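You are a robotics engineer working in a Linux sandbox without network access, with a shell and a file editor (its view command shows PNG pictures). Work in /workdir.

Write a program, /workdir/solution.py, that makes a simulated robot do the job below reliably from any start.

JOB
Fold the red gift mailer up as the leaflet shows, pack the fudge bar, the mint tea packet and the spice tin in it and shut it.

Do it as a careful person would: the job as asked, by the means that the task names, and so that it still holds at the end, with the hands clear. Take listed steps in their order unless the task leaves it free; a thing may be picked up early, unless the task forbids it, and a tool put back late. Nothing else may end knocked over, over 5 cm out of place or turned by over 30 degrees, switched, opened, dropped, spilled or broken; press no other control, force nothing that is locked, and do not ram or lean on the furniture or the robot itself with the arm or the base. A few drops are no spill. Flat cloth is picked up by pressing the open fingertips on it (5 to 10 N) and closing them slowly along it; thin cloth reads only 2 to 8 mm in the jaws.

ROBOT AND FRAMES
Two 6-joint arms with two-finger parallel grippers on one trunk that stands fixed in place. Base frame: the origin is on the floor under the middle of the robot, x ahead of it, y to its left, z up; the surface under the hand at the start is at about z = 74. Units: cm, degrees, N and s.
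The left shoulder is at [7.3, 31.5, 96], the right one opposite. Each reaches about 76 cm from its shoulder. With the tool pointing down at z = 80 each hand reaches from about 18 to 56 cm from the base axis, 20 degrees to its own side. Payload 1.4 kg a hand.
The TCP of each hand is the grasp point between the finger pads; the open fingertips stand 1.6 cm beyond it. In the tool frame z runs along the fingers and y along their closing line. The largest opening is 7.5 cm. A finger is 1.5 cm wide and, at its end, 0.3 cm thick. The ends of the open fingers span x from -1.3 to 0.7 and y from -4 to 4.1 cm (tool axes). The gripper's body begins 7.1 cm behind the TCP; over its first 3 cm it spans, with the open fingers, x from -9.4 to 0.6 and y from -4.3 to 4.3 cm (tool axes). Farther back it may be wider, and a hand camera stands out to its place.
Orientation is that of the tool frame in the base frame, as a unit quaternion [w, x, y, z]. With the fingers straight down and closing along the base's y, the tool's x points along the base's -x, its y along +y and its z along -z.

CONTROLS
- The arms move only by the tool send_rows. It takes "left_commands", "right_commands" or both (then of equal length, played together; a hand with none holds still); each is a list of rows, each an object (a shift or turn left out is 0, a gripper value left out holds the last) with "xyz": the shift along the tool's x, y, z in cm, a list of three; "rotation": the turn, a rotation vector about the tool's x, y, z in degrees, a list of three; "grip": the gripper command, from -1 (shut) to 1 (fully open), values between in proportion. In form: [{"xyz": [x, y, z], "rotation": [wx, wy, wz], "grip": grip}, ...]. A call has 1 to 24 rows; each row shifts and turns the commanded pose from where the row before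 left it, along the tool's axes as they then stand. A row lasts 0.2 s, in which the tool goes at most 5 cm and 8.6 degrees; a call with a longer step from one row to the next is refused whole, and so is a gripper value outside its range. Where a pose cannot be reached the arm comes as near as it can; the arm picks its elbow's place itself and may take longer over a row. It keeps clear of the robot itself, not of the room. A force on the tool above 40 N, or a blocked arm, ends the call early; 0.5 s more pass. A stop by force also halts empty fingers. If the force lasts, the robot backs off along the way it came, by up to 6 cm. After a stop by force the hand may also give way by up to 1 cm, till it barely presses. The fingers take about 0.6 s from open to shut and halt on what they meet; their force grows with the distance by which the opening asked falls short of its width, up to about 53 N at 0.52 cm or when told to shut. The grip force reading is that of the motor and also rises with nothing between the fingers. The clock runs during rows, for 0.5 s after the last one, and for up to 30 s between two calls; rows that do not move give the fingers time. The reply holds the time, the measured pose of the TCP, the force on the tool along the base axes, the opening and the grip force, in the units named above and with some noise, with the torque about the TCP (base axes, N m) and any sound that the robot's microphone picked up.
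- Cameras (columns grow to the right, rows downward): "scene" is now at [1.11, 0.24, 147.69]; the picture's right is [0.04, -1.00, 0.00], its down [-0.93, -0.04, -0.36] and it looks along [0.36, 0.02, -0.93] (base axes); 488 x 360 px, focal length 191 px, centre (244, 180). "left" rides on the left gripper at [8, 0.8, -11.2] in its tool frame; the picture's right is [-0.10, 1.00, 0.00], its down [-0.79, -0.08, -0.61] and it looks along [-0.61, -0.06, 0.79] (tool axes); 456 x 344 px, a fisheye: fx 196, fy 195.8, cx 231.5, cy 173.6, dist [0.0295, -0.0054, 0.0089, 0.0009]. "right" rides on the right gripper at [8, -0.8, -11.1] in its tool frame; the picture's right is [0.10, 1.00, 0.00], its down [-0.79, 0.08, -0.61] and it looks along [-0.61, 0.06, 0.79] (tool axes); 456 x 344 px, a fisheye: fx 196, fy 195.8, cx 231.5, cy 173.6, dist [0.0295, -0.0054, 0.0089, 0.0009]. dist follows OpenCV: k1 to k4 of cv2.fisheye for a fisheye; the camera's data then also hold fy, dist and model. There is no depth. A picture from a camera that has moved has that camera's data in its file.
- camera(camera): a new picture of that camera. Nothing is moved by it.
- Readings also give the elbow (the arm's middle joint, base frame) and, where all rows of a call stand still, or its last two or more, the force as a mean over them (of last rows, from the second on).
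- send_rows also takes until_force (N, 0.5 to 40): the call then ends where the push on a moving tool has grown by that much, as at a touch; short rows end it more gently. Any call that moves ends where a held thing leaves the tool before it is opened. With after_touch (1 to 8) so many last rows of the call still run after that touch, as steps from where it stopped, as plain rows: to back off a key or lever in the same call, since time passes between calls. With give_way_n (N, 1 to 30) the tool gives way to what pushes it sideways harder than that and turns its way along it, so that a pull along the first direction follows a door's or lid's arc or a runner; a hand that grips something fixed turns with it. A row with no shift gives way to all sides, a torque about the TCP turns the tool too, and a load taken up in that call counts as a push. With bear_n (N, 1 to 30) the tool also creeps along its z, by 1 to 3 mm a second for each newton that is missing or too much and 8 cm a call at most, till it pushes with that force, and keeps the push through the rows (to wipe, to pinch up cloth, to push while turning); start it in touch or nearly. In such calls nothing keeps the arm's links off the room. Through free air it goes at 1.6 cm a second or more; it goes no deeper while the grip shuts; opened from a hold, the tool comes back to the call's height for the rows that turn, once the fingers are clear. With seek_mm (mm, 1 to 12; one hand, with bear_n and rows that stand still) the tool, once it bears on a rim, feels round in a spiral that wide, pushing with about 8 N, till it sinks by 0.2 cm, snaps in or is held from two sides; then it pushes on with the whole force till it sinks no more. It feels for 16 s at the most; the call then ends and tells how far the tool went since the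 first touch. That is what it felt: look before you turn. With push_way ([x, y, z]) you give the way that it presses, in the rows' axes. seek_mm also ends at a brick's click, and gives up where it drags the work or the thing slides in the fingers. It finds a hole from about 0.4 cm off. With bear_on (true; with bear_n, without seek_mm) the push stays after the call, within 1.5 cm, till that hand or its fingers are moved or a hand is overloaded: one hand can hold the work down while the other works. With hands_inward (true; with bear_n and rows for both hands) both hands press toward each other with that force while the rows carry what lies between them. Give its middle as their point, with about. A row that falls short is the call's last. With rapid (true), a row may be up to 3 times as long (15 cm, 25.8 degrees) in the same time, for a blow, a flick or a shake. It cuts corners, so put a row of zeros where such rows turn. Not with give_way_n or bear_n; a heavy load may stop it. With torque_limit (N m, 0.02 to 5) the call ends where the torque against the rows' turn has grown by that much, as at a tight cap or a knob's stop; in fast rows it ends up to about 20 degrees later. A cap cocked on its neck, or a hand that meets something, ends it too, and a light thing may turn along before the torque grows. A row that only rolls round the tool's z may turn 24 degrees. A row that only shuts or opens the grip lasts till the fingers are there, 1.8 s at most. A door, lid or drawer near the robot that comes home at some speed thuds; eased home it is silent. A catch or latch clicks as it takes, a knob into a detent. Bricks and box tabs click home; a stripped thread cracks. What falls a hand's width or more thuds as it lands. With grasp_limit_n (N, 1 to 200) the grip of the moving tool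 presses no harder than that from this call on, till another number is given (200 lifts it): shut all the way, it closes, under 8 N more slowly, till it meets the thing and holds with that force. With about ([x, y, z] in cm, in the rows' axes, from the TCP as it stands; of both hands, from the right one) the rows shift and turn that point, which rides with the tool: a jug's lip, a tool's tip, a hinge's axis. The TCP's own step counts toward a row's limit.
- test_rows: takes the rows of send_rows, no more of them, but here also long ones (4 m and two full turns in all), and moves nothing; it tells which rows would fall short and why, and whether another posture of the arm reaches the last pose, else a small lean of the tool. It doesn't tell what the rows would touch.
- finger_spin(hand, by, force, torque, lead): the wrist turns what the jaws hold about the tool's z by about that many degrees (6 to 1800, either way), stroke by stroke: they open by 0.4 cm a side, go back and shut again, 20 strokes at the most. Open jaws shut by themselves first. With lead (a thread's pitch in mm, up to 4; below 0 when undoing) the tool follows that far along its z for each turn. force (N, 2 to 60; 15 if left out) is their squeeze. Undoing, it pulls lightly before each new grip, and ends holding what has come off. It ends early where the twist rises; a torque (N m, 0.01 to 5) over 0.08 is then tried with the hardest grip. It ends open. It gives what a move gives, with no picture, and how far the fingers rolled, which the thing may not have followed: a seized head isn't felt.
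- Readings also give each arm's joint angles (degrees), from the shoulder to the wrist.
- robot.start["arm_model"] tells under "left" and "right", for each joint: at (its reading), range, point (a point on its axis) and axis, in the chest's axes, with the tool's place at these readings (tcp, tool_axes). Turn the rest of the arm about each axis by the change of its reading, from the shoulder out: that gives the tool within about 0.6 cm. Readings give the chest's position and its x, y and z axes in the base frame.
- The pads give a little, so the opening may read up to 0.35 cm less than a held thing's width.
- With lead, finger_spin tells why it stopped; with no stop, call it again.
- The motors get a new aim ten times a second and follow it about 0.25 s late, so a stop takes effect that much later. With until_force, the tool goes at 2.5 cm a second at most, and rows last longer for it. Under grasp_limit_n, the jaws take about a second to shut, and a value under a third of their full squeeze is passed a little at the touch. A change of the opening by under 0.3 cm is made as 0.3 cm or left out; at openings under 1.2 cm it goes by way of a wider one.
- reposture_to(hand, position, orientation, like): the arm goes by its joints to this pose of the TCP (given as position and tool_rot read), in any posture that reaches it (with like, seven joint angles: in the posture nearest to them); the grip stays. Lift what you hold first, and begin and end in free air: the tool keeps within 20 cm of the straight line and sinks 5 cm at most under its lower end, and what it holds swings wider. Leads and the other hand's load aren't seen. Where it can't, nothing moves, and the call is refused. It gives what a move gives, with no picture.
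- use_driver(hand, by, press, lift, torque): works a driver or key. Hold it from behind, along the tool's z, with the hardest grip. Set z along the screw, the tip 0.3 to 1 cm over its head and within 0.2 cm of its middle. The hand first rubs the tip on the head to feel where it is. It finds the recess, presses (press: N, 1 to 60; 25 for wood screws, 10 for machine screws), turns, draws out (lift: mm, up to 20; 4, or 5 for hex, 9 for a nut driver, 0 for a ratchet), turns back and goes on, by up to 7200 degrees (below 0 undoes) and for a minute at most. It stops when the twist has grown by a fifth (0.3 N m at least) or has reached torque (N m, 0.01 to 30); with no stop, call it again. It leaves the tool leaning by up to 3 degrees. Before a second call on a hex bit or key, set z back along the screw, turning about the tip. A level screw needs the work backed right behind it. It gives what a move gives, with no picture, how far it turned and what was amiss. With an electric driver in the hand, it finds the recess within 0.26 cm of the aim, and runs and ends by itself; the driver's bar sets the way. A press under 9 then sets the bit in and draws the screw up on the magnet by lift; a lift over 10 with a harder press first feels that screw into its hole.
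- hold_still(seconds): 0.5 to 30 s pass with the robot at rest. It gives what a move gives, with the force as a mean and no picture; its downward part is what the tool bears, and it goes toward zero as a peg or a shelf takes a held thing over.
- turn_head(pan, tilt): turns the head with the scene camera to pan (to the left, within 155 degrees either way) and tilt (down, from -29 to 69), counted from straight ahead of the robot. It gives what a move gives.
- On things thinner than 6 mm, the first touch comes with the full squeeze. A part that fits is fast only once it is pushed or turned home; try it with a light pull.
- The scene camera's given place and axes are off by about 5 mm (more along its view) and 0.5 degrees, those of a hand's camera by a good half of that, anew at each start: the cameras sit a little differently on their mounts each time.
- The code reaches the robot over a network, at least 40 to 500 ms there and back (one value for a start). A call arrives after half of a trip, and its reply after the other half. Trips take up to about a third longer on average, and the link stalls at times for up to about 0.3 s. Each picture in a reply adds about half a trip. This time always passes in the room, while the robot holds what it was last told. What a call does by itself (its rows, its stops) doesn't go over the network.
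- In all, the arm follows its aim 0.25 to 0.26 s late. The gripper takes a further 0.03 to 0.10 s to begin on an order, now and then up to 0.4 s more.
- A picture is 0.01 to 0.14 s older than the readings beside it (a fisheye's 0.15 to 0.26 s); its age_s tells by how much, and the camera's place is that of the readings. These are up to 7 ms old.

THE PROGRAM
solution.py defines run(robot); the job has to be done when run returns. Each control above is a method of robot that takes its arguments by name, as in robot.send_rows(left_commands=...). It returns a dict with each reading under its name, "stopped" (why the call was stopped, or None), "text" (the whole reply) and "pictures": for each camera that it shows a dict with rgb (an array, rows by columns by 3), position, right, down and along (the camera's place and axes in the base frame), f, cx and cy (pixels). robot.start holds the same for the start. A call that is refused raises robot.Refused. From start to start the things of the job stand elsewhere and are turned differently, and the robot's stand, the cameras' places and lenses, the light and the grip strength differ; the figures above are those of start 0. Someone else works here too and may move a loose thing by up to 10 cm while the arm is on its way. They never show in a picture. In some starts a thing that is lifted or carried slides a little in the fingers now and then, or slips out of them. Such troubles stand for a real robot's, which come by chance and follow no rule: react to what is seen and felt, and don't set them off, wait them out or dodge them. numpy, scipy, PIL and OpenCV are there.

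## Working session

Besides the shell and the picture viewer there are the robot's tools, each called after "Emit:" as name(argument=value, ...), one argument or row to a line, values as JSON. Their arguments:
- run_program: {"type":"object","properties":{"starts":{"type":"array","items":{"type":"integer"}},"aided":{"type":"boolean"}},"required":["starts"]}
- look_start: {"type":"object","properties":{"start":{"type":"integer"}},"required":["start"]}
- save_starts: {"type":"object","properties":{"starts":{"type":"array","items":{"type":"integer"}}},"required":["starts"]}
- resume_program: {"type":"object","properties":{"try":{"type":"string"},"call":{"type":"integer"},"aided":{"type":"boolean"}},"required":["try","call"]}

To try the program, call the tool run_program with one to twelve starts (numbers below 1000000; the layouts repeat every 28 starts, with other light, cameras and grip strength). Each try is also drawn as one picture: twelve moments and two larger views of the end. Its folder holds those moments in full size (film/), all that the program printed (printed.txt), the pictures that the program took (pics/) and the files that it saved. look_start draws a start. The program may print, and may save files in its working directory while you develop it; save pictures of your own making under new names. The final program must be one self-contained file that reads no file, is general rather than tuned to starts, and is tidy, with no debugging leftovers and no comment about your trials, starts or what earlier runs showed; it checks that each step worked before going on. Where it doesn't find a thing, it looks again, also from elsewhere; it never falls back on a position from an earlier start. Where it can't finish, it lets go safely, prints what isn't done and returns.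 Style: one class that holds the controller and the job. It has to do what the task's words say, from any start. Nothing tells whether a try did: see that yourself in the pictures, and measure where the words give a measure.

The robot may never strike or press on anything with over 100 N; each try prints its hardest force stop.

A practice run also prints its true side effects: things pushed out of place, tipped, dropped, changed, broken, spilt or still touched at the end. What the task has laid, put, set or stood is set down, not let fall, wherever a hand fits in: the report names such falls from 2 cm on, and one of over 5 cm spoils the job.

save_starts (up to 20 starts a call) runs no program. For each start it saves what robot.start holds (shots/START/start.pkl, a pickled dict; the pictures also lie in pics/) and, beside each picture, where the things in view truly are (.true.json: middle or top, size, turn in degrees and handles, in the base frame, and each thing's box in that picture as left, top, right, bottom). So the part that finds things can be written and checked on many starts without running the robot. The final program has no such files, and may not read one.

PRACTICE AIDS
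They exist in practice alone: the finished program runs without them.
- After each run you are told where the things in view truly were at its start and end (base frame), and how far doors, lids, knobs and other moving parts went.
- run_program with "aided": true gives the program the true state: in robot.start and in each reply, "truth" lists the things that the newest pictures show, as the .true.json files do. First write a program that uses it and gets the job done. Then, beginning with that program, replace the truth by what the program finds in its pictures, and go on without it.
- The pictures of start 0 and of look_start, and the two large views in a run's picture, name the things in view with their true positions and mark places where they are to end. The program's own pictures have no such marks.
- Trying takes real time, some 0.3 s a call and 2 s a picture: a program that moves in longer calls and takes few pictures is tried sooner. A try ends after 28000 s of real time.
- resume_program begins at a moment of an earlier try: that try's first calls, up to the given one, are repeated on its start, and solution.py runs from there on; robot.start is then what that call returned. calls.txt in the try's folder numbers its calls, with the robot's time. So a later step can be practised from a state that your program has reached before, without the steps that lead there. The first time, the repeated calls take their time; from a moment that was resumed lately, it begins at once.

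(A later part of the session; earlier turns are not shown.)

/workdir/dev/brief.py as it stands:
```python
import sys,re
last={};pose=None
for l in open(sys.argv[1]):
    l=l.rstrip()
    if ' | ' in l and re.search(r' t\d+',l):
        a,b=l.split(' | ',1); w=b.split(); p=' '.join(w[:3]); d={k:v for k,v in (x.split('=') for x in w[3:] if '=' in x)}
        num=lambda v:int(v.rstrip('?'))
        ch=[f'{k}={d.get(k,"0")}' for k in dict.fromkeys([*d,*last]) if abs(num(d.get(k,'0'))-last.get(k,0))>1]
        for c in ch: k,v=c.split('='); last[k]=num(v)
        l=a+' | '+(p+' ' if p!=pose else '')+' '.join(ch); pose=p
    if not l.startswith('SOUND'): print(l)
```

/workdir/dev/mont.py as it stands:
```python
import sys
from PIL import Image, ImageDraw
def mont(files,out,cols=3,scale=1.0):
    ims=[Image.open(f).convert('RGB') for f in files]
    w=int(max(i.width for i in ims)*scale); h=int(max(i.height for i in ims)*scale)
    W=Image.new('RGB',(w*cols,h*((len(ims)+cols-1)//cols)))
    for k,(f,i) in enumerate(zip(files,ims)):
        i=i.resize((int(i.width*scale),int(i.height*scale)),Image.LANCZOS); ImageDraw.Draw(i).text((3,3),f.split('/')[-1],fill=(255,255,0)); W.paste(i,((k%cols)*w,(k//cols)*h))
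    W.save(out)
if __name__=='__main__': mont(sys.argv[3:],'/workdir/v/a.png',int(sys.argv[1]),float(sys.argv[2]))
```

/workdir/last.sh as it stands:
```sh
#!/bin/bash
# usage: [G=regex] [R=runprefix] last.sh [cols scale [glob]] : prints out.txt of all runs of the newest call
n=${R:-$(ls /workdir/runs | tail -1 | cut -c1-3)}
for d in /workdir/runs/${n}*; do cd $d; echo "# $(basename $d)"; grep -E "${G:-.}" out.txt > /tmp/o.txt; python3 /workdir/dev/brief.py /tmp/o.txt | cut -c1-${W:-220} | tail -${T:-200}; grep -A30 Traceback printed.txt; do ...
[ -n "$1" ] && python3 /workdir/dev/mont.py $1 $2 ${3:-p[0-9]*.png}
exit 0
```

Emit:
run_program(
  starts=[0,1,2,4,5,10,22,23],
  aided=true,
)

```text
start 0: the program ran to its end; ended at 440 s after 242 calls; force stops 0; side effects: none; picture: runs/090_start0/film.png
truly, at the start (base frame, cm): red gift mailer middle [32.0, 9.2, 74.1], turned -108.0 degrees; fudge bar middle [42.1, 36.6, 74.9], turned 139.0 degrees; red gift mailer inside top [32.4, 9.0, 74.3], turned -108.0 degrees; mint tea packet middle [54.6, 30.0, 74.9], turned -149.0 degrees; spice tin middle [58.2, -20.1, 74.9], turned -178.0 degrees; red gift mailer right outer wall middle [28.0, -3.2, 74.1], turned to -0.0 degrees (shut 90.0, open 0.0); red gift mailer right wall top middle [26.8, -7.0, 74.1], turned to 0.0 degrees (shut 90.0, open 0.0); red gift mailer right inner wall middle [25.6, -10.7, 74.1], turned to 0.0 degrees (shut 90.0, open 0.0); red gift mailer right front ear middle [19.7, 1.0, 74.1], turned to -0.0 degrees (shut 90.0, open 0.0); red gift mailer right back ear middle [37.2, -4.6, 74.1], turned to 0.0 degrees (shut 90.0, open 0.0); red gift mailer front wall middle [23.2, 12.0, 74.1], turned to -0.0 degrees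 (shut 90.0, open 0.0); red gift mailer back wall middle [40.9, 6.3, 74.1], turned to -0.0 degrees (shut 90.0, open 0.0); red gift mailer right lid wing middle [46.2, -6.9, 74.1], turned to 0.0 degrees (shut 90.0, open 0.0); red gift mailer lid middle [49.6, 3.5, 74.1], turned to -0.0 degrees (shut 90.0, open 0.0); red gift mailer left front ear middle [26.8, 22.9, 74.1], turned to -0.0 degrees (shut 90.0, open 0.0); red gift mailer left outer wall middle [36.0, 21.5, 74.1], turned to -0.0 degrees (shut 90.0, open 0.0)
truly, at the end (base frame, cm): red gift mailer middle [38.9, 1.5, 76.1], turned -87.0 degrees; fudge bar middle [47.2, 47.2, 74.9], turned -158.0 degrees; red gift mailer inside top [39.4, 1.5, 76.1], turned -87.0 degrees; red gift mailer front wall middle [30.3, 1.0, 79.5], turned to 2.9 degrees (shut 90.0, open 0.0); red gift mailer right front ear middle [31.1, -10.5, 79.5], turned to 0.0 degrees (shut 90.0, open 0.0); red gift mailer left lid wing middle [56.3, 13.4, 74.3], turned to 1.0 degrees (shut 90.0, open 0.0); red gift mailer left front ear middle [29.8, 12.5, 79.5], turned to 0.0 degrees (shut 90.0, open 0.0); red gift mailer left back ear middle [47.1, 13.5, 74.2], turned to -0.5 degrees (shut 90.0, open 0.0); red gift mailer right outer wall middle [39.7, -11.5, 76.2], turned to 0.2 degrees (shut 90.0, open 0.0); red gift mailer left outer wall middle [38.2, 14.5, 76.2], turned to 0.2 degrees (shut 90.0, open 0.0); red gift mailer back wall middle [47.9, 2.0, 74.3], turned to 21.3 degrees (shut 90.0, open 0.0); red gift mailer left inner wall middle [37.8, 22.4, 76.2], turned to -0.0 degrees (shut 90.0, open 0.0); red gift mailer left wall top middle [38.0, 18.5, 76.2], turned to 0.0 degrees (shut 90.0, open 0.0); red gift mailer lid middle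 [57.0, 2.5, 74.3], turned to -1.6 degrees (shut 90.0, open 0.0); red gift mailer right back ear middle [48.4, -9.5, 74.2], turned to -0.5 degrees (shut 90.0, open 0.0); red gift mailer tuck flap middle [65.8, 3.0, 74.2], turned to 0.1 degrees (shut 90.0, open 0.0)
truly, parts that move: red gift mailer right outer wall turns from 90 (shut) to 0 (open) degrees: -0 at the start, -0 to 2.3 on the way, 0.2 at the end; red gift mailer right wall top turns from 90 (shut) to 0 (open) degrees: 0 at the start, 0 to 0 on the way, 0 at the end; red gift mailer right inner wall turns from 90 (shut) to 0 (open) degrees: 0 at the start, 0 to 0 on the way, 0 at the end; red gift mailer right front ear turns from 90 (shut) to 0 (open) degrees: -0 at the start, -0 to -0 on the way, 0 at the end; red gift mailer right back ear turns from 90 (shut) to 0 (open) degrees: 0 at the start, -1.1 to 0 on the way, -0.5 at the end; red gift mailer front wall turns from 90 (shut) to 0 (open) degrees: -0 at the start, -0 to 14.2 on the way, 2.9 at the end; red gift mailer back wall turns from 90 (shut) to 0 (open) degrees: -0 at the start, -0 to 61.7 on the way, 21.3 at the end; red gift mailer right lid wing turns from 90 (shut) to 0 (open) degrees: 0 at the start, -0.1 to 0 on the way, -0.1 at the end

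start 1: the program ran to its end; ended at 356 s after 203 calls; force stops 1, the hardest at 40 N; side effects: none; picture: runs/090_start1/film.png
truly, at the start (base frame, cm): red gift mailer middle [37.6, -14.2, 74.1], turned 31.0 degrees; fudge bar middle [45.9, 25.7, 74.9], turned -28.0 degrees; red gift mailer inside top [37.4, -13.9, 74.3], turned 31.0 degrees; mint tea packet middle [32.8, 25.8, 74.9], turned -66.0 degrees; spice tin middle [37.2, -45.2, 74.9], turned 127.0 degrees; red gift mailer left outer wall middle [26.5, -21.0, 74.1], turned to -0.0 degrees (shut 90.0, open 0.0); red gift mailer left back ear middle [23.0, -12.4, 74.1], turned to 0.0 degrees (shut 90.0, open 0.0); red gift mailer left wall top middle [23.1, -23.1, 74.1], turned to 0.0 degrees (shut 90.0, open 0.0); red gift mailer right lid wing middle [37.4, 7.1, 74.1], turned to 0.0 degrees (shut 90.0, open 0.0); red gift mailer back wall middle [32.8, -6.3, 74.1], turned to -0.0 degrees (shut 90.0, open 0.0); red gift mailer tuck flap middle [23.5, 9.0, 74.1], turned to -0.0 degrees (shut 90.0, open 0.0); red gift mailer left front ear middle [32.5, -28.1, 74.1], turned to -0.0 degrees (shut 90.0, open 0.0); red gift mailer left inner wall middle [19.7, -25.1, 74.1], turned to 0.0 degrees (shut 90.0, open 0.0); red gift mailer lid middle [28.1, 1.5, 74.1], turned to -0.0 degrees (shut 90.0, open 0.0); red gift mailer front wall middle [42.4, -22.2, 74.1], turned to 0.0 degrees (shut 90.0, open 0.0); red gift mailer left lid wing middle [18.8, -4.2, 74.1], turned to 0.0 degrees (shut 90.0, open 0.0)
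truly, at the end (base frame, cm): red gift mailer middle [39.4, -0.9, 74.1], turned -91.0 degrees; fudge bar middle [46.8, 39.7, 74.9], turned 14.0 degrees; red gift mailer inside top [39.8, -0.9, 74.3], turned -91.0 degrees; mint tea packet middle [35.9, 42.2, 74.9], turned 23.0 degrees; spice tin middle [37.2, -45.2, 74.9], turned 127.0 degrees; red gift mailer front wall middle [30.1, -0.7, 74.2], turned to 0.1 degrees (shut 90.0, open 0.0); red gift mailer left front ear middle [30.4, 10.8, 74.2], turned to 0.0 degrees (shut 90.0, open 0.0); red gift mailer left outer wall middle [39.6, 12.1, 74.2], turned to 0.1 degrees (shut 90.0, open 0.0); red gift mailer back wall middle [48.7, -1.1, 74.2], turned to 0.0 degrees (shut 90.0, open 0.0); red gift mailer right front ear middle [30.0, -12.2, 74.2], turned to 0.0 degrees (shut 90.0, open 0.0); red gift mailer right outer wall middle [39.1, -13.9, 74.2], turned to 0.0 degrees (shut 90.0, open 0.0); red gift mailer right back ear middle [48.3, -12.6, 74.2], turned to 0.0 degrees (shut 90.0, open 0.0); red gift mailer right inner wall middle [39.0, -21.8, 74.2], turned to -0.0 degrees (shut 90.0, open 0.0); red gift mailer left back ear middle [48.7, 10.5, 74.2], turned to 0.0 degrees (shut 90.0, open 0.0); red gift mailer left wall top middle [39.7, 16.1, 74.2], turned to 0.0 degrees (shut 90.0, open 0.0); red gift mailer right wall top middle [39.0, -17.9, 74.2], turned to 0.0 degrees (shut 90.0, open 0.0)
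truly, parts that move: red gift mailer left outer wall turns from 90 (shut) to 0 (open) degrees: -0 at the start, -0 to 0.1 on the way, 0.1 at the end; red gift mailer left back ear turns from 90 (shut) to 0 (open) degrees: 0 at the start, 0 to 0 on the way, 0 at the end; red gift mailer left wall top turns from 90 (shut) to 0 (open) degrees: 0 at the start, 0 to 0 on the way, 0 at the end; red gift mailer right lid wing turns from 90 (shut) to 0 (open) degrees: 0 at the start, -0.2 to 0 on the way, 0 at the end; red gift mailer back wall turns from 90 (shut) to 0 (open) degrees: -0 at the start, -0 to 1.8 on the way, 0 at the end; red gift mailer tuck flap turns from 90 (shut) to 0 (open) degrees: -0 at the start, -0.7 to 0.9 on the way, 0.9 at the end; red gift mailer left front ear turns from 90 (shut) to 0 (open) degrees: -0 at the start, -0 to -0 on the way, 0 at the end; red gift mailer left inner wall turns from 90 (shut) to 0 (open) degrees: 0 at the start, 0 to 0 on the way, 0 at the end

start 2: the program ran to its end; ended at 831 s after 442 calls; force stops 1, the hardest at 40 N; side effects: none; picture: runs/090_start2/film.png
truly, at the start (base frame, cm): red gift mailer middle [32.4, 10.6, 74.1], turned -82.0 degrees; fudge bar middle [23.9, 38.5, 74.9], turned -154.0 degrees; red gift mailer inside top [32.8, 10.7, 74.3], turned -82.0 degrees; mint tea packet middle [40.3, 44.9, 74.9], turned -33.0 degrees; spice tin middle [33.3, -22.5, 74.9], turned -150.0 degrees; red gift mailer left inner wall middle [29.5, 31.3, 74.1], turned to 0.0 degrees (shut 90.0, open 0.0); red gift mailer left wall top middle [30.1, 27.4, 74.1], turned to 0.0 degrees (shut 90.0, open 0.0); red gift mailer right front ear middle [24.9, -2.1, 74.1], turned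 to -0.0 degrees (shut 90.0, open 0.0); red gift mailer left outer wall middle [30.6, 23.5, 74.1], turned to -0.0 degrees (shut 90.0, open 0.0); red gift mailer front wall middle [23.2, 9.3, 74.1], turned to -0.0 degrees (shut 90.0, open 0.0); red gift mailer right outer wall middle [34.1, -2.3, 74.1], turned to -0.0 degrees (shut 90.0, open 0.0); red gift mailer left front ear middle [21.7, 20.8, 74.1], turned to -0.0 degrees (shut 90.0, open 0.0); red gift mailer right wall top middle [34.7, -6.2, 74.1], turned to 0.0 degrees (shut 90.0, open 0.0); red gift mailer right inner wall middle [35.2, -10.1, 74.1], turned to 0.0 degrees (shut 90.0, open 0.0); red gift mailer left back ear middle [39.9, 23.3, 74.1], turned to 0.0 degrees (shut 90.0, open 0.0); red gift mailer right back ear middle [43.0, 0.4, 74.1], turned to 0.0 degrees (shut 90.0, open 0.0)
truly, at the end (base frame, cm): red gift mailer middle [31.8, 1.5, 74.2], turned -94.0 degrees; fudge bar middle [50.0, 38.1, 74.9], turned -169.0 degrees; red gift mailer inside top [32.2, 1.5, 74.3], turned -94.0 degrees; mint tea packet middle [40.3, 44.9, 74.9], turned -33.0 degrees; spice tin middle [35.5, -43.0, 74.9], turned 171.0 degrees; red gift mailer left inner wall middle [33.2, 22.4, 74.2], turned to 0.0 degrees (shut 90.0, open 0.0); red gift mailer right inner wall middle [30.4, -19.3, 74.2], turned to 0.0 degrees (shut 90.0, open 0.0); red gift mailer left wall top middle [33.0, 18.5, 74.2], turned to -0.0 degrees (shut 90.0, open 0.0); red gift mailer right wall top middle [30.7, -15.4, 74.2], turned to -0.0 degrees (shut 90.0, open 0.0); red gift mailer left outer wall middle [32.7, 14.5, 74.2], turned to 0.0 degrees (shut 90.0, open 0.0); red gift mailer left front ear middle [23.5, 13.6, 74.2], turned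 to 0.0 degrees (shut 90.0, open 0.0); red gift mailer right outer wall middle [30.9, -11.5, 74.2], turned to 0.0 degrees (shut 90.0, open 0.0); red gift mailer left back ear middle [41.7, 12.4, 74.2], turned to 0.0 degrees (shut 90.0, open 0.0); red gift mailer right front ear middle [21.9, -9.3, 74.2], turned to 0.0 degrees (shut 90.0, open 0.0); red gift mailer right back ear middle [40.2, -10.6, 74.2], turned to 0.0 degrees (shut 90.0, open 0.0); red gift mailer left lid wing middle [50.9, 11.2, 74.2], turned to 0.0 degrees (shut 90.0, open 0.0)
truly, parts that move: red gift mailer left inner wall turns from 90 (shut) to 0 (open) degrees: 0 at the start, 0 to 0 on the way, 0 at the end; red gift mailer left wall top turns from 90 (shut) to 0 (open) degrees: 0 at the start, 0 to 0 on the way, -0 at the end; red gift mailer right front ear turns from 90 (shut) to 0 (open) degrees: -0 at the start, -0 to -0 on the way, 0 at the end; red gift mailer left outer wall turns from 90 (shut) to 0 (open) degrees: -0 at the start, -0 to -0 on the way, 0 at the end; red gift mailer front wall turns from 90 (shut) to 0 (open) degrees: -0 at the start, -0 to -0 on the way, -0 at the end; red gift mailer right outer wall turns from 90 (shut) to 0 (open) degrees: -0 at the start, -0 to -0 on the way, 0 at the end; red gift mailer left front ear turns from 90 (shut) to 0 (open) degrees: -0 at the start, -0 to -0 on the way, 0 at the end; red gift mailer right wall top turns from 90 (shut) to 0 (open) degrees: 0 at the start, 0 to 0 on the way, -0 at the end

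start 4: the program ran to its end; ended at 1010 s after 632 calls; force stops 0; side effects: none; picture: runs/090_start4/film.png
truly, at the start (base frame, cm): red gift mailer middle [42.1, 13.7, 74.1], turned -111.0 degrees; fudge bar middle [53.1, 40.7, 74.9], turned -31.0 degrees; red gift mailer inside top [42.5, 13.6, 74.3], turned -111.0 degrees; mint tea packet middle [67.7, 33.7, 74.9], turned -96.0 degrees; spice tin middle [45.9, -17.2, 74.9], turned 94.0 degrees; red gift mailer right inner wall middle [34.6, -5.8, 74.1], turned to 0.0 degrees (shut 90.0, open 0.0); red gift mailer right wall top middle [36.0, -2.1, 74.1], turned to 0.0 degrees (shut 90.0, open 0.0); red gift mailer right front ear middle [29.5, 6.3, 74.1], turned to -0.0 degrees (shut 90.0, open 0.0); red gift mailer right outer wall middle [37.5, 1.6, 74.1], turned to -0.0 degrees (shut 90.0, open 0.0); red gift mailer right back ear middle [46.5, -0.3, 74.1], turned to 0.0 degrees (shut 90.0, open 0.0); red gift mailer front wall middle [33.5, 17.1, 74.1], turned to -0.0 degrees (shut 90.0, open 0.0); red gift mailer back wall middle [50.8, 10.4, 74.1], turned to -0.0 degrees (shut 90.0, open 0.0); red gift mailer right lid wing middle [55.4, -3.1, 74.1], turned to 0.0 degrees (shut 90.0, open 0.0); red gift mailer left front ear middle [37.7, 27.8, 74.1], turned to -0.0 degrees (shut 90.0, open 0.0); red gift mailer lid middle [59.4, 7.1, 74.1], turned to -0.0 degrees (shut 90.0, open 0.0); red gift mailer left outer wall middle [46.8, 25.8, 74.1], turned to -0.0 degrees (shut 90.0, open 0.0)
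truly, at the end (base frame, cm): red gift mailer middle [43.3, -2.3, 74.1], turned -111.0 degrees; fudge bar middle [44.0, 1.1, 75.2], turned -21.0 degrees; red gift mailer inside top [43.7, -2.4, 74.3], turned -111.0 degrees; mint tea packet middle [42.3, -4.6, 75.2], turned 159.0 degrees; spice tin middle [44.0, -1.5, 77.0], turned 63.0 degrees; red gift mailer right lid wing middle [47.2, -15.5, 86.2], turned to -2.2 degrees (shut 90.0, open 0.0); red gift mailer right wall top middle [40.1, -10.7, 81.5], turned to 80.3 degrees (shut 90.0, open 0.0); red gift mailer right outer wall middle [40.0, -11.0, 77.8], turned to 89.7 degrees (shut 90.0, open 0.0); red gift mailer right inner wall middle [40.2, -10.3, 78.0], turned to 99.0 degrees (shut 90.0, open 0.0); red gift mailer left front ear middle [43.6, 7.2, 77.6], turned to 89.5 degrees (shut 90.0, open 0.0); red gift mailer left wall top middle [46.5, 6.2, 81.5], turned to 80.0 degrees (shut 90.0, open 0.0); red gift mailer left outer wall middle [46.6, 6.5, 77.8], turned to 89.7 degrees (shut 90.0, open 0.0); red gift mailer left inner wall middle [46.4, 5.8, 78.0], turned to 99.3 degrees (shut 90.0, open 0.0)
truly, parts that move: red gift mailer right inner wall turns from 90 (shut) to 0 (open) degrees: 0 at the start, 0 to 109.5 on the way, 99 at the end; red gift mailer right wall top turns from 90 (shut) to 0 (open) degrees: 0 at the start, 0 to 99 on the way, 80.3 at the end; red gift mailer right front ear turns from 90 (shut) to 0 (open) degrees: -0 at the start, -4.3 to 155.2 on the way, 89.5 at the end; red gift mailer right outer wall turns from 90 (shut) to 0 (open) degrees: -0 at the start, -0 to 90.4 on the way, 89.7 at the end; red gift mailer right back ear turns from 90 (shut) to 0 (open) degrees: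 0 at the start, -76.5 to 151.5 on the way, 89.5 at the end; red gift mailer front wall turns from 90 (shut) to 0 (open) degrees: -0 at the start, -0 to 137 on the way, 90.6 at the end; red gift mailer back wall turns from 90 (shut) to 0 (open) degrees: -0 at the start, -0 to 161.9 on the way, 89.3 at the end; red gift mailer right lid wing turns from 90 (shut) to 0 (open) degrees: 0 at the start, -15.3 to 7.8 on the way, -2.2 at the end

start 5: the program ran to its end; ended at 331 s after 193 calls; force stops 0; side effects: none; picture: runs/090_start5/film.png
truly, at the start (base frame, cm): red gift mailer middle [42.3, -3.7, 74.1], turned -69.0 degrees; fudge bar middle [47.4, 34.4, 74.9], turned -78.0 degrees; red gift mailer inside top [42.7, -3.5, 74.3], turned -69.0 degrees; mint tea packet middle [53.6, 23.7, 74.9], turned -162.0 degrees; spice tin middle [46.4, -38.4, 74.9], turned -138.0 degrees; red gift mailer left inner wall middle [35.0, 15.9, 74.1], turned to 0.0 degrees (shut 90.0, open 0.0); red gift mailer left wall top middle [36.3, 12.2, 74.1], turned to 0.0 degrees (shut 90.0, open 0.0); red gift mailer left outer wall middle [37.7, 8.5, 74.1], turned to -0.0 degrees (shut 90.0, open 0.0); red gift mailer left front ear middle [29.7, 3.9, 74.1], turned to -0.0 degrees (shut 90.0, open 0.0); red gift mailer front wall middle [33.6, -6.9, 74.1], turned to -0.0 degrees (shut 90.0, open 0.0); red gift mailer right front ear middle [37.8, -17.7, 74.1], turned to -0.0 degrees (shut 90.0, open 0.0); red gift mailer left back ear middle [46.8, 10.3, 74.1], turned to 0.0 degrees (shut 90.0, open 0.0); red gift mailer right outer wall middle [46.9, -15.8, 74.1], turned to -0.0 degrees (shut 90.0, open 0.0); red gift mailer right wall top middle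 [48.3, -19.6, 74.1], turned to 0.0 degrees (shut 90.0, open 0.0); red gift mailer back wall middle [51.0, -0.4, 74.1], turned to -0.0 degrees (shut 90.0, open 0.0); red gift mailer right inner wall middle [49.6, -23.2, 74.1], turned to 0.0 degrees (shut 90.0, open 0.0)
truly, at the end (base frame, cm): red gift mailer middle [41.2, -2.0, 76.7], turned -89.0 degrees; fudge bar middle [49.9, 37.7, 74.9], turned 11.0 degrees; red gift mailer inside top [41.6, -2.0, 76.7], turned -89.0 degrees; mint tea packet middle [37.9, 41.9, 74.9], turned -156.0 degrees; spice tin middle [46.4, -38.4, 74.9], turned -138.0 degrees; red gift mailer front wall middle [33.1, -2.1, 81.2], turned to 5.0 degrees (shut 90.0, open 0.0); red gift mailer right front ear middle [33.4, -13.6, 81.1], turned to 0.0 degrees (shut 90.0, open 0.0); red gift mailer left front ear middle [33.0, 9.4, 81.1], turned to 0.0 degrees (shut 90.0, open 0.0); red gift mailer left lid wing middle [58.8, 9.2, 74.3], turned to 0.8 degrees (shut 90.0, open 0.0); red gift mailer left back ear middle [49.6, 9.7, 74.2], turned to -0.6 degrees (shut 90.0, open 0.0); red gift mailer right outer wall middle [41.4, -15.0, 76.8], turned to 0.2 degrees (shut 90.0, open 0.0); red gift mailer left outer wall middle [41.0, 11.0, 76.8], turned to 0.2 degrees (shut 90.0, open 0.0); red gift mailer back wall middle [49.9, -1.8, 74.2], turned to 27.5 degrees (shut 90.0, open 0.0); red gift mailer right wall top middle [41.5, -19.0, 76.8], turned to -0.0 degrees (shut 90.0, open 0.0); red gift mailer left wall top middle [40.9, 15.0, 76.8], turned to 0.0 degrees (shut 90.0, open 0.0); red gift mailer left inner wall middle [40.9, 18.9, 76.8], turned to -0.0 degrees (shut 90.0, open 0.0)
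truly, parts that move: red gift mailer left inner wall turns from 90 (shut) to 0 (open) degrees: 0 at the start, 0 to 0 on the way, -0 at the end; red gift mailer left wall top turns from 90 (shut) to 0 (open) degrees: 0 at the start, 0 to 0 on the way, 0 at the end; red gift mailer left outer wall turns from 90 (shut) to 0 (open) degrees: -0 at the start, -0 to 2.3 on the way, 0.2 at the end; red gift mailer left front ear turns from 90 (shut) to 0 (open) degrees: -0 at the start, -0 to -0 on the way, 0 at the end; red gift mailer front wall turns from 90 (shut) to 0 (open) degrees: -0 at the start, -0 to 25.1 on the way, 5 at the end; red gift mailer right front ear turns from 90 (shut) to 0 (open) degrees: -0 at the start, -0 to -0 on the way, 0 at the end; red gift mailer left back ear turns from 90 (shut) to 0 (open) degrees: 0 at the start, -0.7 to 0.6 on the way, -0.6 at the end; red gift mailer right outer wall turns from 90 (shut) to 0 (open) degrees: -0 at the start, -0 to 2.3 on the way, 0.2 at the end

start 10: the program ran to its end; ended at 385 s after 209 calls; force stops 0; side effects: none; picture: runs/090_start10/film.png
truly, at the start (base frame, cm): red gift mailer middle [48.2, 1.4, 74.1], turned -3.0 degrees; fudge bar middle [48.0, 46.8, 74.9], turned -93.0 degrees; red gift mailer inside top [48.2, 1.8, 74.3], turned -3.0 degrees; mint tea packet middle [30.1, 43.9, 74.9], turned -156.0 degrees; spice tin middle [48.5, -20.3, 74.9], turned 95.0 degrees; red gift mailer left lid wing middle [38.2, 20.3, 74.1], turned to 0.0 degrees (shut 90.0, open 0.0); red gift mailer tuck flap middle [49.5, 28.6, 74.1], turned to -0.0 degrees (shut 90.0, open 0.0); red gift mailer lid middle [49.1, 19.9, 74.1], turned to -0.0 degrees (shut 90.0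, open 0.0); red gift mailer left back ear middle [37.1, 11.2, 74.1], turned to 0.0 degrees (shut 90.0, open 0.0); red gift mailer back wall middle [48.6, 10.7, 74.1], turned to -0.0 degrees (shut 90.0, open 0.0); red gift mailer left wall top middle [31.2, 2.3, 74.1], turned to 0.0 degrees (shut 90.0, open 0.0); red gift mailer left outer wall middle [35.2, 2.1, 74.1], turned to -0.0 degrees (shut 90.0, open 0.0); red gift mailer left inner wall middle [27.3, 2.5, 74.1], turned to 0.0 degrees (shut 90.0, open 0.0); red gift mailer right lid wing middle [60.0, 19.3, 74.1], turned to 0.0 degrees (shut 90.0, open 0.0); red gift mailer right back ear middle [60.1, 10.0, 74.1], turned to 0.0 degrees (shut 90.0, open 0.0); red gift mailer left front ear middle [36.2, -7.1, 74.1], turned to -0.0 degrees (shut 90.0, open 0.0)
truly, at the end (base frame, cm): red gift mailer middle [39.2, 1.0, 76.1], turned -88.0 degrees; fudge bar middle [48.0, 46.8, 74.9], turned -93.0 degrees; red gift mailer inside top [39.7, 1.1, 76.1], turned -88.0 degrees; mint tea packet middle [34.2, 44.2, 74.9], turned -154.0 degrees; red gift mailer front wall middle [30.7, 0.8, 79.6], turned to 5.0 degrees (shut 90.0, open 0.0); red gift mailer right front ear middle [31.2, -10.8, 79.6], turned to 0.0 degrees (shut 90.0, open 0.0); red gift mailer left lid wing middle [56.9, 12.6, 74.3], turned to 1.0 degrees (shut 90.0, open 0.0); red gift mailer left front ear middle [30.4, 12.3, 79.6], turned to 0.0 degrees (shut 90.0, open 0.0); red gift mailer left back ear middle [47.7, 12.9, 74.2], turned to -0.5 degrees (shut 90.0, open 0.0); red gift mailer right outer wall middle [39.7, -11.9, 76.1], turned to 0.1 degrees (shut 90.0, open 0.0); red gift mailer left outer wall middle [38.8, 14.0, 76.1], turned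 to 0.1 degrees (shut 90.0, open 0.0); red gift mailer right wall top middle [39.8, -15.9, 76.2], turned to -0.0 degrees (shut 90.0, open 0.0); red gift mailer left inner wall middle [38.5, 21.9, 76.1], turned to -0.1 degrees (shut 90.0, open 0.0); red gift mailer back wall middle [48.2, 1.4, 74.2], turned to 21.2 degrees (shut 90.0, open 0.0); red gift mailer left wall top middle [38.7, 18.0, 76.2], turned to -0.1 degrees (shut 90.0, open 0.0); red gift mailer lid middle [57.3, 1.7, 74.2], turned to -1.8 degrees (shut 90.0, open 0.0)
truly, parts that move: red gift mailer left lid wing turns from 90 (shut) to 0 (open) degrees: 0 at the start, 0 to 7.9 on the way, 1 at the end; red gift mailer tuck flap turns from 90 (shut) to 0 (open) degrees: -0 at the start, -0 to 1.1 on the way, 1 at the end; red gift mailer lid turns from 90 (shut) to 0 (open) degrees: -0 at the start, -2.3 to 11.8 on the way, -1.8 at the end; red gift mailer left back ear turns from 90 (shut) to 0 (open) degrees: 0 at the start, -1 to 0 on the way, -0.5 at the end; red gift mailer back wall turns from 90 (shut) to 0 (open) degrees: -0 at the start, -0 to 55.2 on the way, 21.2 at the end; red gift mailer left wall top turns from 90 (shut) to 0 (open) degrees: 0 at the start, -0.1 to 0 on the way, -0.1 at the end; red gift mailer left outer wall turns from 90 (shut) to 0 (open) degrees: -0 at the start, -0 to 2.4 on the way, 0.1 at the end; red gift mailer left inner wall turns from 90 (shut) to 0 (open) degrees: 0 at the start, -0.1 to 0 on the way, -0.1 at the end

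start 22: the program ran to its end; ended at 512 s after 287 calls; force stops 0; side effects: treats front is still touched; picture: runs/090_start22/film.png
truly, at the start (base frame, cm): red gift mailer middle [35.8, 8.1, 74.1], turned -74.0 degrees; fudge bar middle [63.1, 30.7, 74.9], turned -159.0 degrees; red gift mailer inside top [36.2, 8.2, 74.3], turned -74.0 degrees; mint tea packet middle [53.6, 45.8, 74.9], turned 141.0 degrees; spice tin middle [51.3, -27.8, 74.9], turned -23.0 degrees; red gift mailer left wall top middle [31.1, 24.4, 74.1], turned to 0.0 degrees (shut 90.0, open 0.0); red gift mailer left outer wall middle [32.2, 20.6, 74.1], turned to -0.0 degrees (shut 90.0, open 0.0); red gift mailer right front ear middle [30.2, -5.5, 74.1], turned to -0.0 degrees (shut 90.0, open 0.0); red gift mailer left inner wall middle [30.0, 28.2, 74.1], turned to 0.0 degrees (shut 90.0, open 0.0); red gift mailer front wall middle [26.9, 5.5, 74.1], turned to -0.0 degrees (shut 90.0, open 0.0); red gift mailer left back ear middle [41.4, 21.7, 74.1], turned to 0.0 degrees (shut 90.0, open 0.0); red gift mailer left front ear middle [23.8, 16.6, 74.1], turned to -0.0 degrees (shut 90.0, open 0.0); red gift mailer right outer wall middle [39.4, -4.4, 74.1], turned to -0.0 degrees (shut 90.0, open 0.0); red gift mailer right wall top middle [40.5, -8.2, 74.1], turned to 0.0 degrees (shut 90.0, open 0.0); red gift mailer right inner wall middle [41.6, -12.0, 74.1], turned to 0.0 degrees (shut 90.0, open 0.0); red gift mailer back wall middle [44.7, 10.7, 74.1], turned to -0.0 degrees (shut 90.0, open 0.0)
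truly, at the end (base frame, cm): red gift mailer middle [37.9, 1.3, 74.2], turned -88.0 degrees; fudge bar middle [63.1, 30.7, 74.9], turned -159.0 degrees; red gift mailer inside top [38.3, 1.3, 74.3], turned -88.0 degrees; mint tea packet middle [53.6, 45.8, 74.9], turned 141.0 degrees; spice tin middle [54.9, -35.3, 74.9], turned -31.0 degrees; red gift mailer front wall middle [32.1, 1.1, 77.8], turned to 87.2 degrees (shut 90.0, open 0.0); red gift mailer left front ear middle [31.6, 12.6, 77.7], turned to -0.8 degrees (shut 90.0, open 0.0); red gift mailer left outer wall middle [37.4, 14.3, 74.2], turned to 0.4 degrees (shut 90.0, open 0.0); red gift mailer right wall top middle [38.5, -12.6, 80.2], turned to 34.4 degrees (shut 90.0, open 0.0); red gift mailer back wall middle [43.9, 1.6, 77.8], turned to 84.3 degrees (shut 90.0, open 0.0); red gift mailer right front ear middle [35.0, -7.8, 77.8], turned to 89.5 degrees (shut 90.0, open 0.0); red gift mailer right inner wall middle [38.4, -9.1, 81.6], turned to 77.8 degrees (shut 90.0, open 0.0); red gift mailer left wall top middle [37.2, 18.3, 74.2], turned to -0.0 degrees (shut 90.0, open 0.0); red gift mailer left back ear middle [44.9, 12.7, 77.5], turned to -33.3 degrees (shut 90.0, open 0.0); red gift mailer lid middle [44.9, 1.6, 86.9], turned to -1.0 degrees (shut 90.0, open 0.0); red gift mailer right outer wall middle [38.4, -10.3, 77.0], turned to 51.5 degrees (shut 90.0, open 0.0)
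truly, parts that move: red gift mailer left wall top turns from 90 (shut) to 0 (open) degrees: 0 at the start, 0 to 0 on the way, -0 at the end; red gift mailer left outer wall turns from 90 (shut) to 0 (open) degrees: -0 at the start, -0 to 2.9 on the way, 0.4 at the end; red gift mailer right front ear turns from 90 (shut) to 0 (open) degrees: -0 at the start, -7.1 to 158.5 on the way, 89.5 at the end; red gift mailer left inner wall turns from 90 (shut) to 0 (open) degrees: 0 at the start, 0 to 0 on the way, -0 at the end; red gift mailer front wall turns from 90 (shut) to 0 (open) degrees: -0 at the start, -0 to 138.6 on the way, 87.2 at the end; red gift mailer left back ear turns from 90 (shut) to 0 (open) degrees: 0 at the start, -75.5 to 0 on the way, -33.3 at the end; red gift mailer left front ear turns from 90 (shut) to 0 (open) degrees: -0 at the start, -7.1 to -0 on the way, -0.8 at the end; red gift mailer right outer wall turns from 90 (shut) to 0 (open) degrees: -0 at the start, -1.7 to 90.5 on the way, 51.5 at the end

start 23: the program ran to its end; ended at 1090 s after 631 calls; force stops 0; side effects: none; picture: runs/090_start23/film.png
truly, at the start (base frame, cm): red gift mailer middle [52.8, 2.1, 74.1], turned 102.0 degrees; fudge bar middle [33.1, 22.7, 74.9], turned 168.0 degrees; red gift mailer inside top [52.4, 2.1, 74.3], turned 102.0 degrees; mint tea packet middle [44.4, 34.3, 74.9], turned 10.0 degrees; spice tin middle [40.4, -31.1, 74.9], turned 176.0 degrees; red gift mailer tuck flap middle [26.1, -3.4, 74.1], turned to -0.0 degrees (shut 90.0, open 0.0); red gift mailer right lid wing middle [32.5, 9.1, 74.1], turned to 0.0 degrees (shut 90.0, open 0.0); red gift mailer left lid wing middle [37.0, -12.3, 74.1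], turned to 0.0 degrees (shut 90.0, open 0.0); red gift mailer lid middle [34.7, -1.6, 74.1], turned to -0.0 degrees (shut 90.0, open 0.0); red gift mailer right back ear middle [41.4, 11.5, 74.1], turned to 0.0 degrees (shut 90.0, open 0.0); red gift mailer right inner wall middle [48.5, 22.6, 74.1], turned to 0.0 degrees (shut 90.0, open 0.0); red gift mailer left back ear middle [46.2, -11.0, 74.1], turned to 0.0 degrees (shut 90.0, open 0.0); red gift mailer back wall middle [43.6, 0.2, 74.1], turned to -0.0 degrees (shut 90.0, open 0.0); red gift mailer right wall top middle [49.3, 18.8, 74.1], turned to 0.0 degrees (shut 90.0, open 0.0); red gift mailer right outer wall middle [50.1, 14.9, 74.1], turned to -0.0 degrees (shut 90.0, open 0.0); red gift mailer left outer wall middle [55.4, -10.6, 74.1], turned to -0.0 degrees (shut 90.0, open 0.0)
truly, at the end (base frame, cm): red gift mailer middle [38.1, 11.5, 74.1], turned -101.0 degrees; fudge bar middle [38.1, 13.9, 75.2], turned 172.0 degrees; red gift mailer inside top [38.5, 11.4, 74.3], turned -101.0 degrees; mint tea packet middle [37.9, 7.9, 75.2], turned -10.0 degrees; spice tin middle [44.7, -40.5, 74.9], turned 159.0 degrees; red gift mailer left wall top middle [39.8, 20.3, 81.5], turned to 80.5 degrees (shut 90.0, open 0.0); red gift mailer left outer wall middle [39.9, 20.7, 77.8], turned to 89.7 degrees (shut 90.0, open 0.0); red gift mailer left inner wall middle [39.8, 20.0, 78.0], turned to 98.9 degrees (shut 90.0, open 0.0); red gift mailer left lid wing middle [48.2, 20.6, 86.2], turned to -1.3 degrees (shut 90.0, open 0.0); red gift mailer front wall middle [32.5, 12.6, 77.8], turned to 89.6 degrees (shut 90.0, open 0.0); red gift mailer lid middle [46.1, 9.9, 86.3], turned to -27.7 degrees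 (shut 90.0, open 0.0); red gift mailer tuck flap middle [46.8, 9.7, 94.0], turned to 60.0 degrees (shut 90.0, open 0.0); red gift mailer back wall middle [43.6, 10.4, 77.8], turned to 90.2 degrees (shut 90.0, open 0.0); red gift mailer right wall top middle [36.3, 2.7, 81.5], turned to 80.4 degrees (shut 90.0, open 0.0); red gift mailer right inner wall middle [36.4, 3.0, 78.0], turned to 98.9 degrees (shut 90.0, open 0.0)
truly, parts that move: red gift mailer tuck flap turns from 90 (shut) to 0 (open) degrees: -0 at the start, -0.7 to 124.1 on the way, 60 at the end; red gift mailer right lid wing turns from 90 (shut) to 0 (open) degrees: 0 at the start, -15.9 to 6.9 on the way, -0.3 at the end; red gift mailer left lid wing turns from 90 (shut) to 0 (open) degrees: 0 at the start, -1.4 to 0.2 on the way, -1.3 at the end; red gift mailer lid turns from 90 (shut) to 0 (open) degrees: -0 at the start, -50.1 to 11.2 on the way, -27.7 at the end; red gift mailer right back ear turns from 90 (shut) to 0 (open) degrees: 0 at the start, -74.8 to 154.4 on the way, 89.5 at the end; red gift mailer right inner wall turns from 90 (shut) to 0 (open) degrees: 0 at the start, 0 to 109.7 on the way, 98.9 at the end; red gift mailer left back ear turns from 90 (shut) to 0 (open) degrees: 0 at the start, -41.7 to 156.2 on the way, 89.5 at the end; red gift mailer back wall turns from 90 (shut) to 0 (open) degrees: -0 at the start, -0 to 161.3 on the way, 90.2 at the end
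```

```bash
cd /workdir; for s in 0 1 5 10; do R=090_start$s W=165 T=500 ./last.sh | awk -v s="090_start$s" '/^# /{p=($2==s)} p' | grep -v '^==\|seen\|gripped\| set d\|plan\|pushed\|L align\|more d' | tail -34; done
```

```text
0 >> the blank is not found | 32.0,9.2,74.1 -108 t0 
36 calibrated 0.96 | 
bias [-0.36 -0.28 -0.94] edge [19.5  0. ] place (np.complex128(38+1j), np.float64(-1.5707963267948966))
36 >> the front wall is not up | 
112 L place_blank<raise_front [] | 
141 L hold<crease_back [] | 38.2,1.2,74.1 -86 t0 
141 hold 21 d 0.1,-2.6,0.3 at -0.2,-3.2,0.5 F -0,-2,24 | 
143 seated d -10.2,22.7,0.0 at -9.7,22.2,-0.1 F -1,11,-3 | 
145 lifted d -10.2,16.9,12.9 at -9.9,15.1,12.0 F 2,9,0 | back=2
151 L crease_back<raise_front [] | 
152 >> the front wall is not up | 38.3,1.2,74.4 -86 t3 
166 L place_blank<raise_front [tip5 front-20 back+16] | front=20 back=-17
177 L hold<crease_back [] | 38.3,1.4,74.1 -87 t0 
177 hold 21 d 0.0,-2.5,0.3 at 0.3,-3.8,0.4 F 1,0,26 | 
179 seated d -10.2,22.7,-0.0 at -9.5,22.3,-0.0 F -1,10,-2 | 38.4,1.4,74.1 -87 t0 back=0
181 lifted d -10.2,16.9,12.9 at -9.7,16.6,12.6 F 2,11,-1 | 38.3,1.4,74.1 -87 t0 back=43 lid=12 lw=5
187 L crease_back<raise_front [] | back=13 lid=-2 lw=0
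188 >> the front wall is not up | 38.5,1.4,75.4 -87 t12 
194 L hold<crease_front [] | 38.4,1.4,74.1 -87 t0 
194 hold 21 d 0.0,-7.8,0.3 at 1.0,-9.0,0.3 F 1,-2,27 | 
198 tipped d -9.9,0.1,22.0 at -9.8,-0.4,21.8 F 1,6,2 | 38.4,1.4,74.2 -87 t0 back=18
206 L crease_front<raise_front [] | 38.7,1.4,75.9 -87 t18 front=3
206 >> the front wall is not up | 
212 L hold<crease_front [] | 38.4,1.5,74.2 -87 t0 back=20 front=0
212 hold 21 d 0.2,-7.5,0.3 at 0.4,-7.7,0.5 F -0,-3,24 | 
216 tipped d -9.9,0.1,22.0 at -9.8,-0.6,21.7 F 0,5,1 | 38.5,1.5,74.2 -87 t0 
224 L crease_front<raise_front [] | 38.8,1.5,76.0 -87 t19 front=3
224 >> the front wall is not up | 
230 L hold<crease_front [-0.3,-0.1,-0.4] | 38.5,1.5,74.2 -87 t1 front=0
230 hold 21 d 0.0,-7.5,0.3 at 0.4,-7.7,0.5 F 2,-1,24 | 
234 tipped d -9.9,0.1,22.0 at -9.8,-0.4,21.7 F 1,7,3 | 38.5,1.5,74.2 -87 t0 
242 L crease_front<raise_front [-0.3,-0.1,-0.5] | 38.9,1.5,76.1 -87 t20 front=3
242 >> the front wall is not up | 
ABORT the front wall is not up
# 090_start1
0 >> the blank is not found | 37.6,-14.2,74.1 31 t0 
36 calibrated 0.92 | 
bias [-0.93 -0.22 -0.27] edge [19.25  0.  ] place (np.complex128(37.5+0j), np.float64(-1.5707963267948966))
36 >> the front wall is not up | 
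94 L place_blank<raise_front [] | 
148 L hold<crease_back [] | 39.4,-1.2,74.1 -88 t0 
148 hold 21 d 0.1,-2.5,0.3 at 0.3,-2.8,0.4 F 1,-2,24 | 
150 seated d -10.2,22.7,0.0 at -9.6,22.0,-0.0 F -1,13,-2 | 
152 lifted d -10.2,16.9,12.9 at -10.1,14.6,12.0 F 2,10,0 | back=2
158 L crease_back<raise_front [] | 39.4,-1.1,74.1 -88 t0 
159 >> the front wall is not up | 39.5,-1.1,74.3 -88 t2 
STOP 161 stopped in row 6 (right hand): the force on the tool passed its limit at 40 N (the readings are from after the stop); the commanded pose is now the measured
161 TROUBLE stopped in row 6 (right hand): the force on the tool passed its limit at 40 N (the readings are from after the stop); the commanded pose is now the measu
168 L insist<insist [tip6 front-18 back+17] | 39.8,-1.0,74.2 -88 t1 front=19 back=-16
168 >> the front wall is not up | 
181 L place_blank<raise_front [tip6 front-18 back+17] | 
192 L hold<crease_back [] | 39.3,-0.9,74.1 -91 t0 flap=2? rw=-5?
192 hold 21 d -0.2,-2.7,0.3 at -0.5,-3.6,-0.2 F -1,-1,28 | 
194 seated d 10.2,22.7,-0.0 at 9.0,21.7,0.7 F -1,10,0 | flap=0 rw=0
196 lifted d 10.2,16.9,12.9 at 10.0,14.7,11.8 F -1,9,0 | 39.4,-0.9,74.1 -91 t0 
202 L crease_back<raise_front [rw-5] | flap=2?
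203 >> the front wall is not up | 
ABORT the front wall is not up
85 L place_blank<raise_front [] | 
100 L hold<crease_back [] | 40.1,-2.2,74.1 -89 t0 
100 hold 21 d 0.1,-2.6,0.3 at 0.2,-3.0,0.5 F 0,-1,25 | 
102 seated d -10.2,22.7,0.0 at -9.6,22.3,-0.2 F -1,3,-3 | 
104 lifted d -10.2,16.9,12.9 at -10.0,14.7,11.7 F 3,11,-0 | back=4
110 L crease_back<raise_front [] | 
111 >> the front wall is not up | 40.1,-2.2,74.5 -89 t3 
117 L hold<crease_back [] | 40.2,-2.1,74.1 -89 t0 
117 hold 21 d 0.1,-2.6,0.3 at 0.5,-3.6,0.4 F 1,-3,26 | 
119 seated d -10.2,22.7,0.0 at -9.8,22.1,-0.0 F -4,-1,-1 | back=2
121 lifted d -10.2,16.9,12.9 at -10.0,16.7,12.3 F 2,12,-0 | back=42 lid=11 lw=7
127 L crease_back<raise_front [] | back=13 lid=-2 lw=0
128 >> the front wall is not up | 40.4,-2.1,75.3 -89 t12 
134 L hold<crease_front [] | 40.2,-2.1,74.2 -89 t0 
134 hold 21 d 0.0,-7.8,0.3 at 1.1,-8.9,0.3 F 1,-0,28 | 
138 tipped d -9.9,0.1,22.0 at -10.2,0.3,21.5 F 0,8,3 | 39.7,-2.1,76.6 -89 t25 front=25 back=75 lid=8 lw=6 lo=2 ro=2
146 L crease_front<raise_front [] | 40.9,-2.1,76.7 -89 t26 front=6 back=27 lid=0 lw=0 lo=0 ro=0
146 >> the front wall is not up | 
152 L hold<crease_front [] | 40.3,-2.1,74.4 -89 t3 front=3
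152 hold 21 d 0.1,-7.2,0.3 at 0.7,-7.6,0.3 F 1,-2,26 | 
156 tipped d -9.9,0.2,22.0 at -10.1,-0.2,21.7 F 1,6,1 | 40.3,-2.1,74.2 -89 t0 front=0
164 L crease_front<raise_front [] | 41.0,-2.1,76.7 -89 t27 front=5
164 >> the front wall is not up | lid=2
NOTE 165 left hand out of reach, approached as far as the arm can row 9 (row 9: the arm would meet the other arm; short by 2.9 cm and 2.0 degrees)
165 TROUBLE left hand out of reach, approached as far as the arm can: row 9 (row 9: the arm would meet the other arm; short by 2.9 cm and 2.0 degrees) | 
NOTE 168 left hand out of reach, approached as far as the arm can row 1 (row 1: the arm would meet the other arm; short by 2.0 cm and 0.0 degrees)
174 L insist<insist [] | lid=-2?
174 >> the front wall is not up | 
179 L hold<crease_front [] | 40.5,-2.0,74.3 -89 t2 front=2 back=29
179 hold 21 d 0.2,-7.4,0.3 at 0.6,-8.0,0.4 F -0,-2,26 | 
184 tipped d -9.9,0.2,22.0 at -10.0,-0.4,21.8 F 1,7,1 | 40.5,-2.0,74.2 -89 t0 back=26 front=0
192 L crease_front<raise_front [-0.3,-0.2,-0.6] | 41.2,-2.0,76.7 -89 t27 front=5
192 >> the front wall is not up | back=28 lid=0
ABORT the front wall is not up
# 090_start10
0 >> the blank is not found | 48.2,1.4,74.1 -3 t0 
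36 calibrated 0.97 | 
bias [ 0.93 -0.62 -0.56] edge [21.5   0.01] place (np.complex128(39+0j), np.float64(-1.5707963267948966))
36 >> the front wall is not up | 
85 L place_blank<raise_front [] | 
127 L hold<crease_back [] | 38.4,0.7,74.1 -87 t0 
127 hold 21 d 0.1,-2.5,0.3 at 0.1,-3.2,0.5 F 2,0,26 | 
129 seated d -10.2,22.7,0.0 at -9.7,22.5,-0.0 F -2,7,-3 | 
131 lifted d -10.2,16.9,12.9 at -10.0,15.0,12.0 F 1,8,-0 | back=2
137 L crease_back<raise_front [] | 
138 >> the front wall is not up | 38.4,0.7,74.3 -87 t2 
144 L hold<crease_back [] | 38.4,0.8,74.1 -87 t0 
144 hold 21 d 0.0,-2.5,0.3 at 0.7,-3.0,0.4 F 2,-1,26 | 
146 seated d -10.2,22.7,0.0 at -10.2,22.3,0.1 F -4,5,0 | 
148 lifted d -10.2,16.9,12.9 at -10.4,16.6,12.5 F 0,11,-1 | back=42 lid=12 lw=8
154 L crease_back<raise_front [] | back=13 lid=0 lw=0
155 >> the front wall is not up | 38.6,0.8,75.4 -87 t12 
161 L hold<crease_front [] | 38.4,0.8,74.2 -87 t0 lid=-2
161 hold 21 d -0.0,-7.9,0.3 at 0.8,-9.2,0.4 F -0,-1,27 | 
165 tipped d -9.9,0.2,22.0 at -9.9,-0.1,21.6 F 1,6,2 | 
173 L crease_front<raise_front [] | 38.8,0.8,76.0 -87 t18 front=5 back=19
173 >> the front wall is not up | 
179 L hold<crease_front [] | 38.6,0.9,74.3 -88 t1 front=0
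179 hold 21 d 0.1,-7.6,0.3 at 0.7,-7.8,0.4 F 1,-1,25 | 
183 tipped d -9.9,0.2,22.0 at -10.0,-0.5,21.7 F 1,6,2 | 38.6,0.9,74.2 -88 t0 
191 L crease_front<raise_front [] | 39.0,0.9,76.0 -88 t19 front=5
191 >> the front wall is not up | 
197 L hold<crease_front [] | 38.8,1.0,74.3 -88 t2 front=2 back=21
197 hold 21 d 0.2,-7.7,0.3 at 0.6,-8.1,0.4 F 2,-1,26 | 
201 tipped d -9.9,0.2,22.0 at -10.1,-0.3,21.8 F -0,7,1 | 38.8,1.0,74.2 -88 t0 front=0
209 L crease_front<raise_front [] | 39.2,1.0,76.1 -88 t20 front=5
209 >> the front wall is not up | 
ABORT the front wall is not up
```

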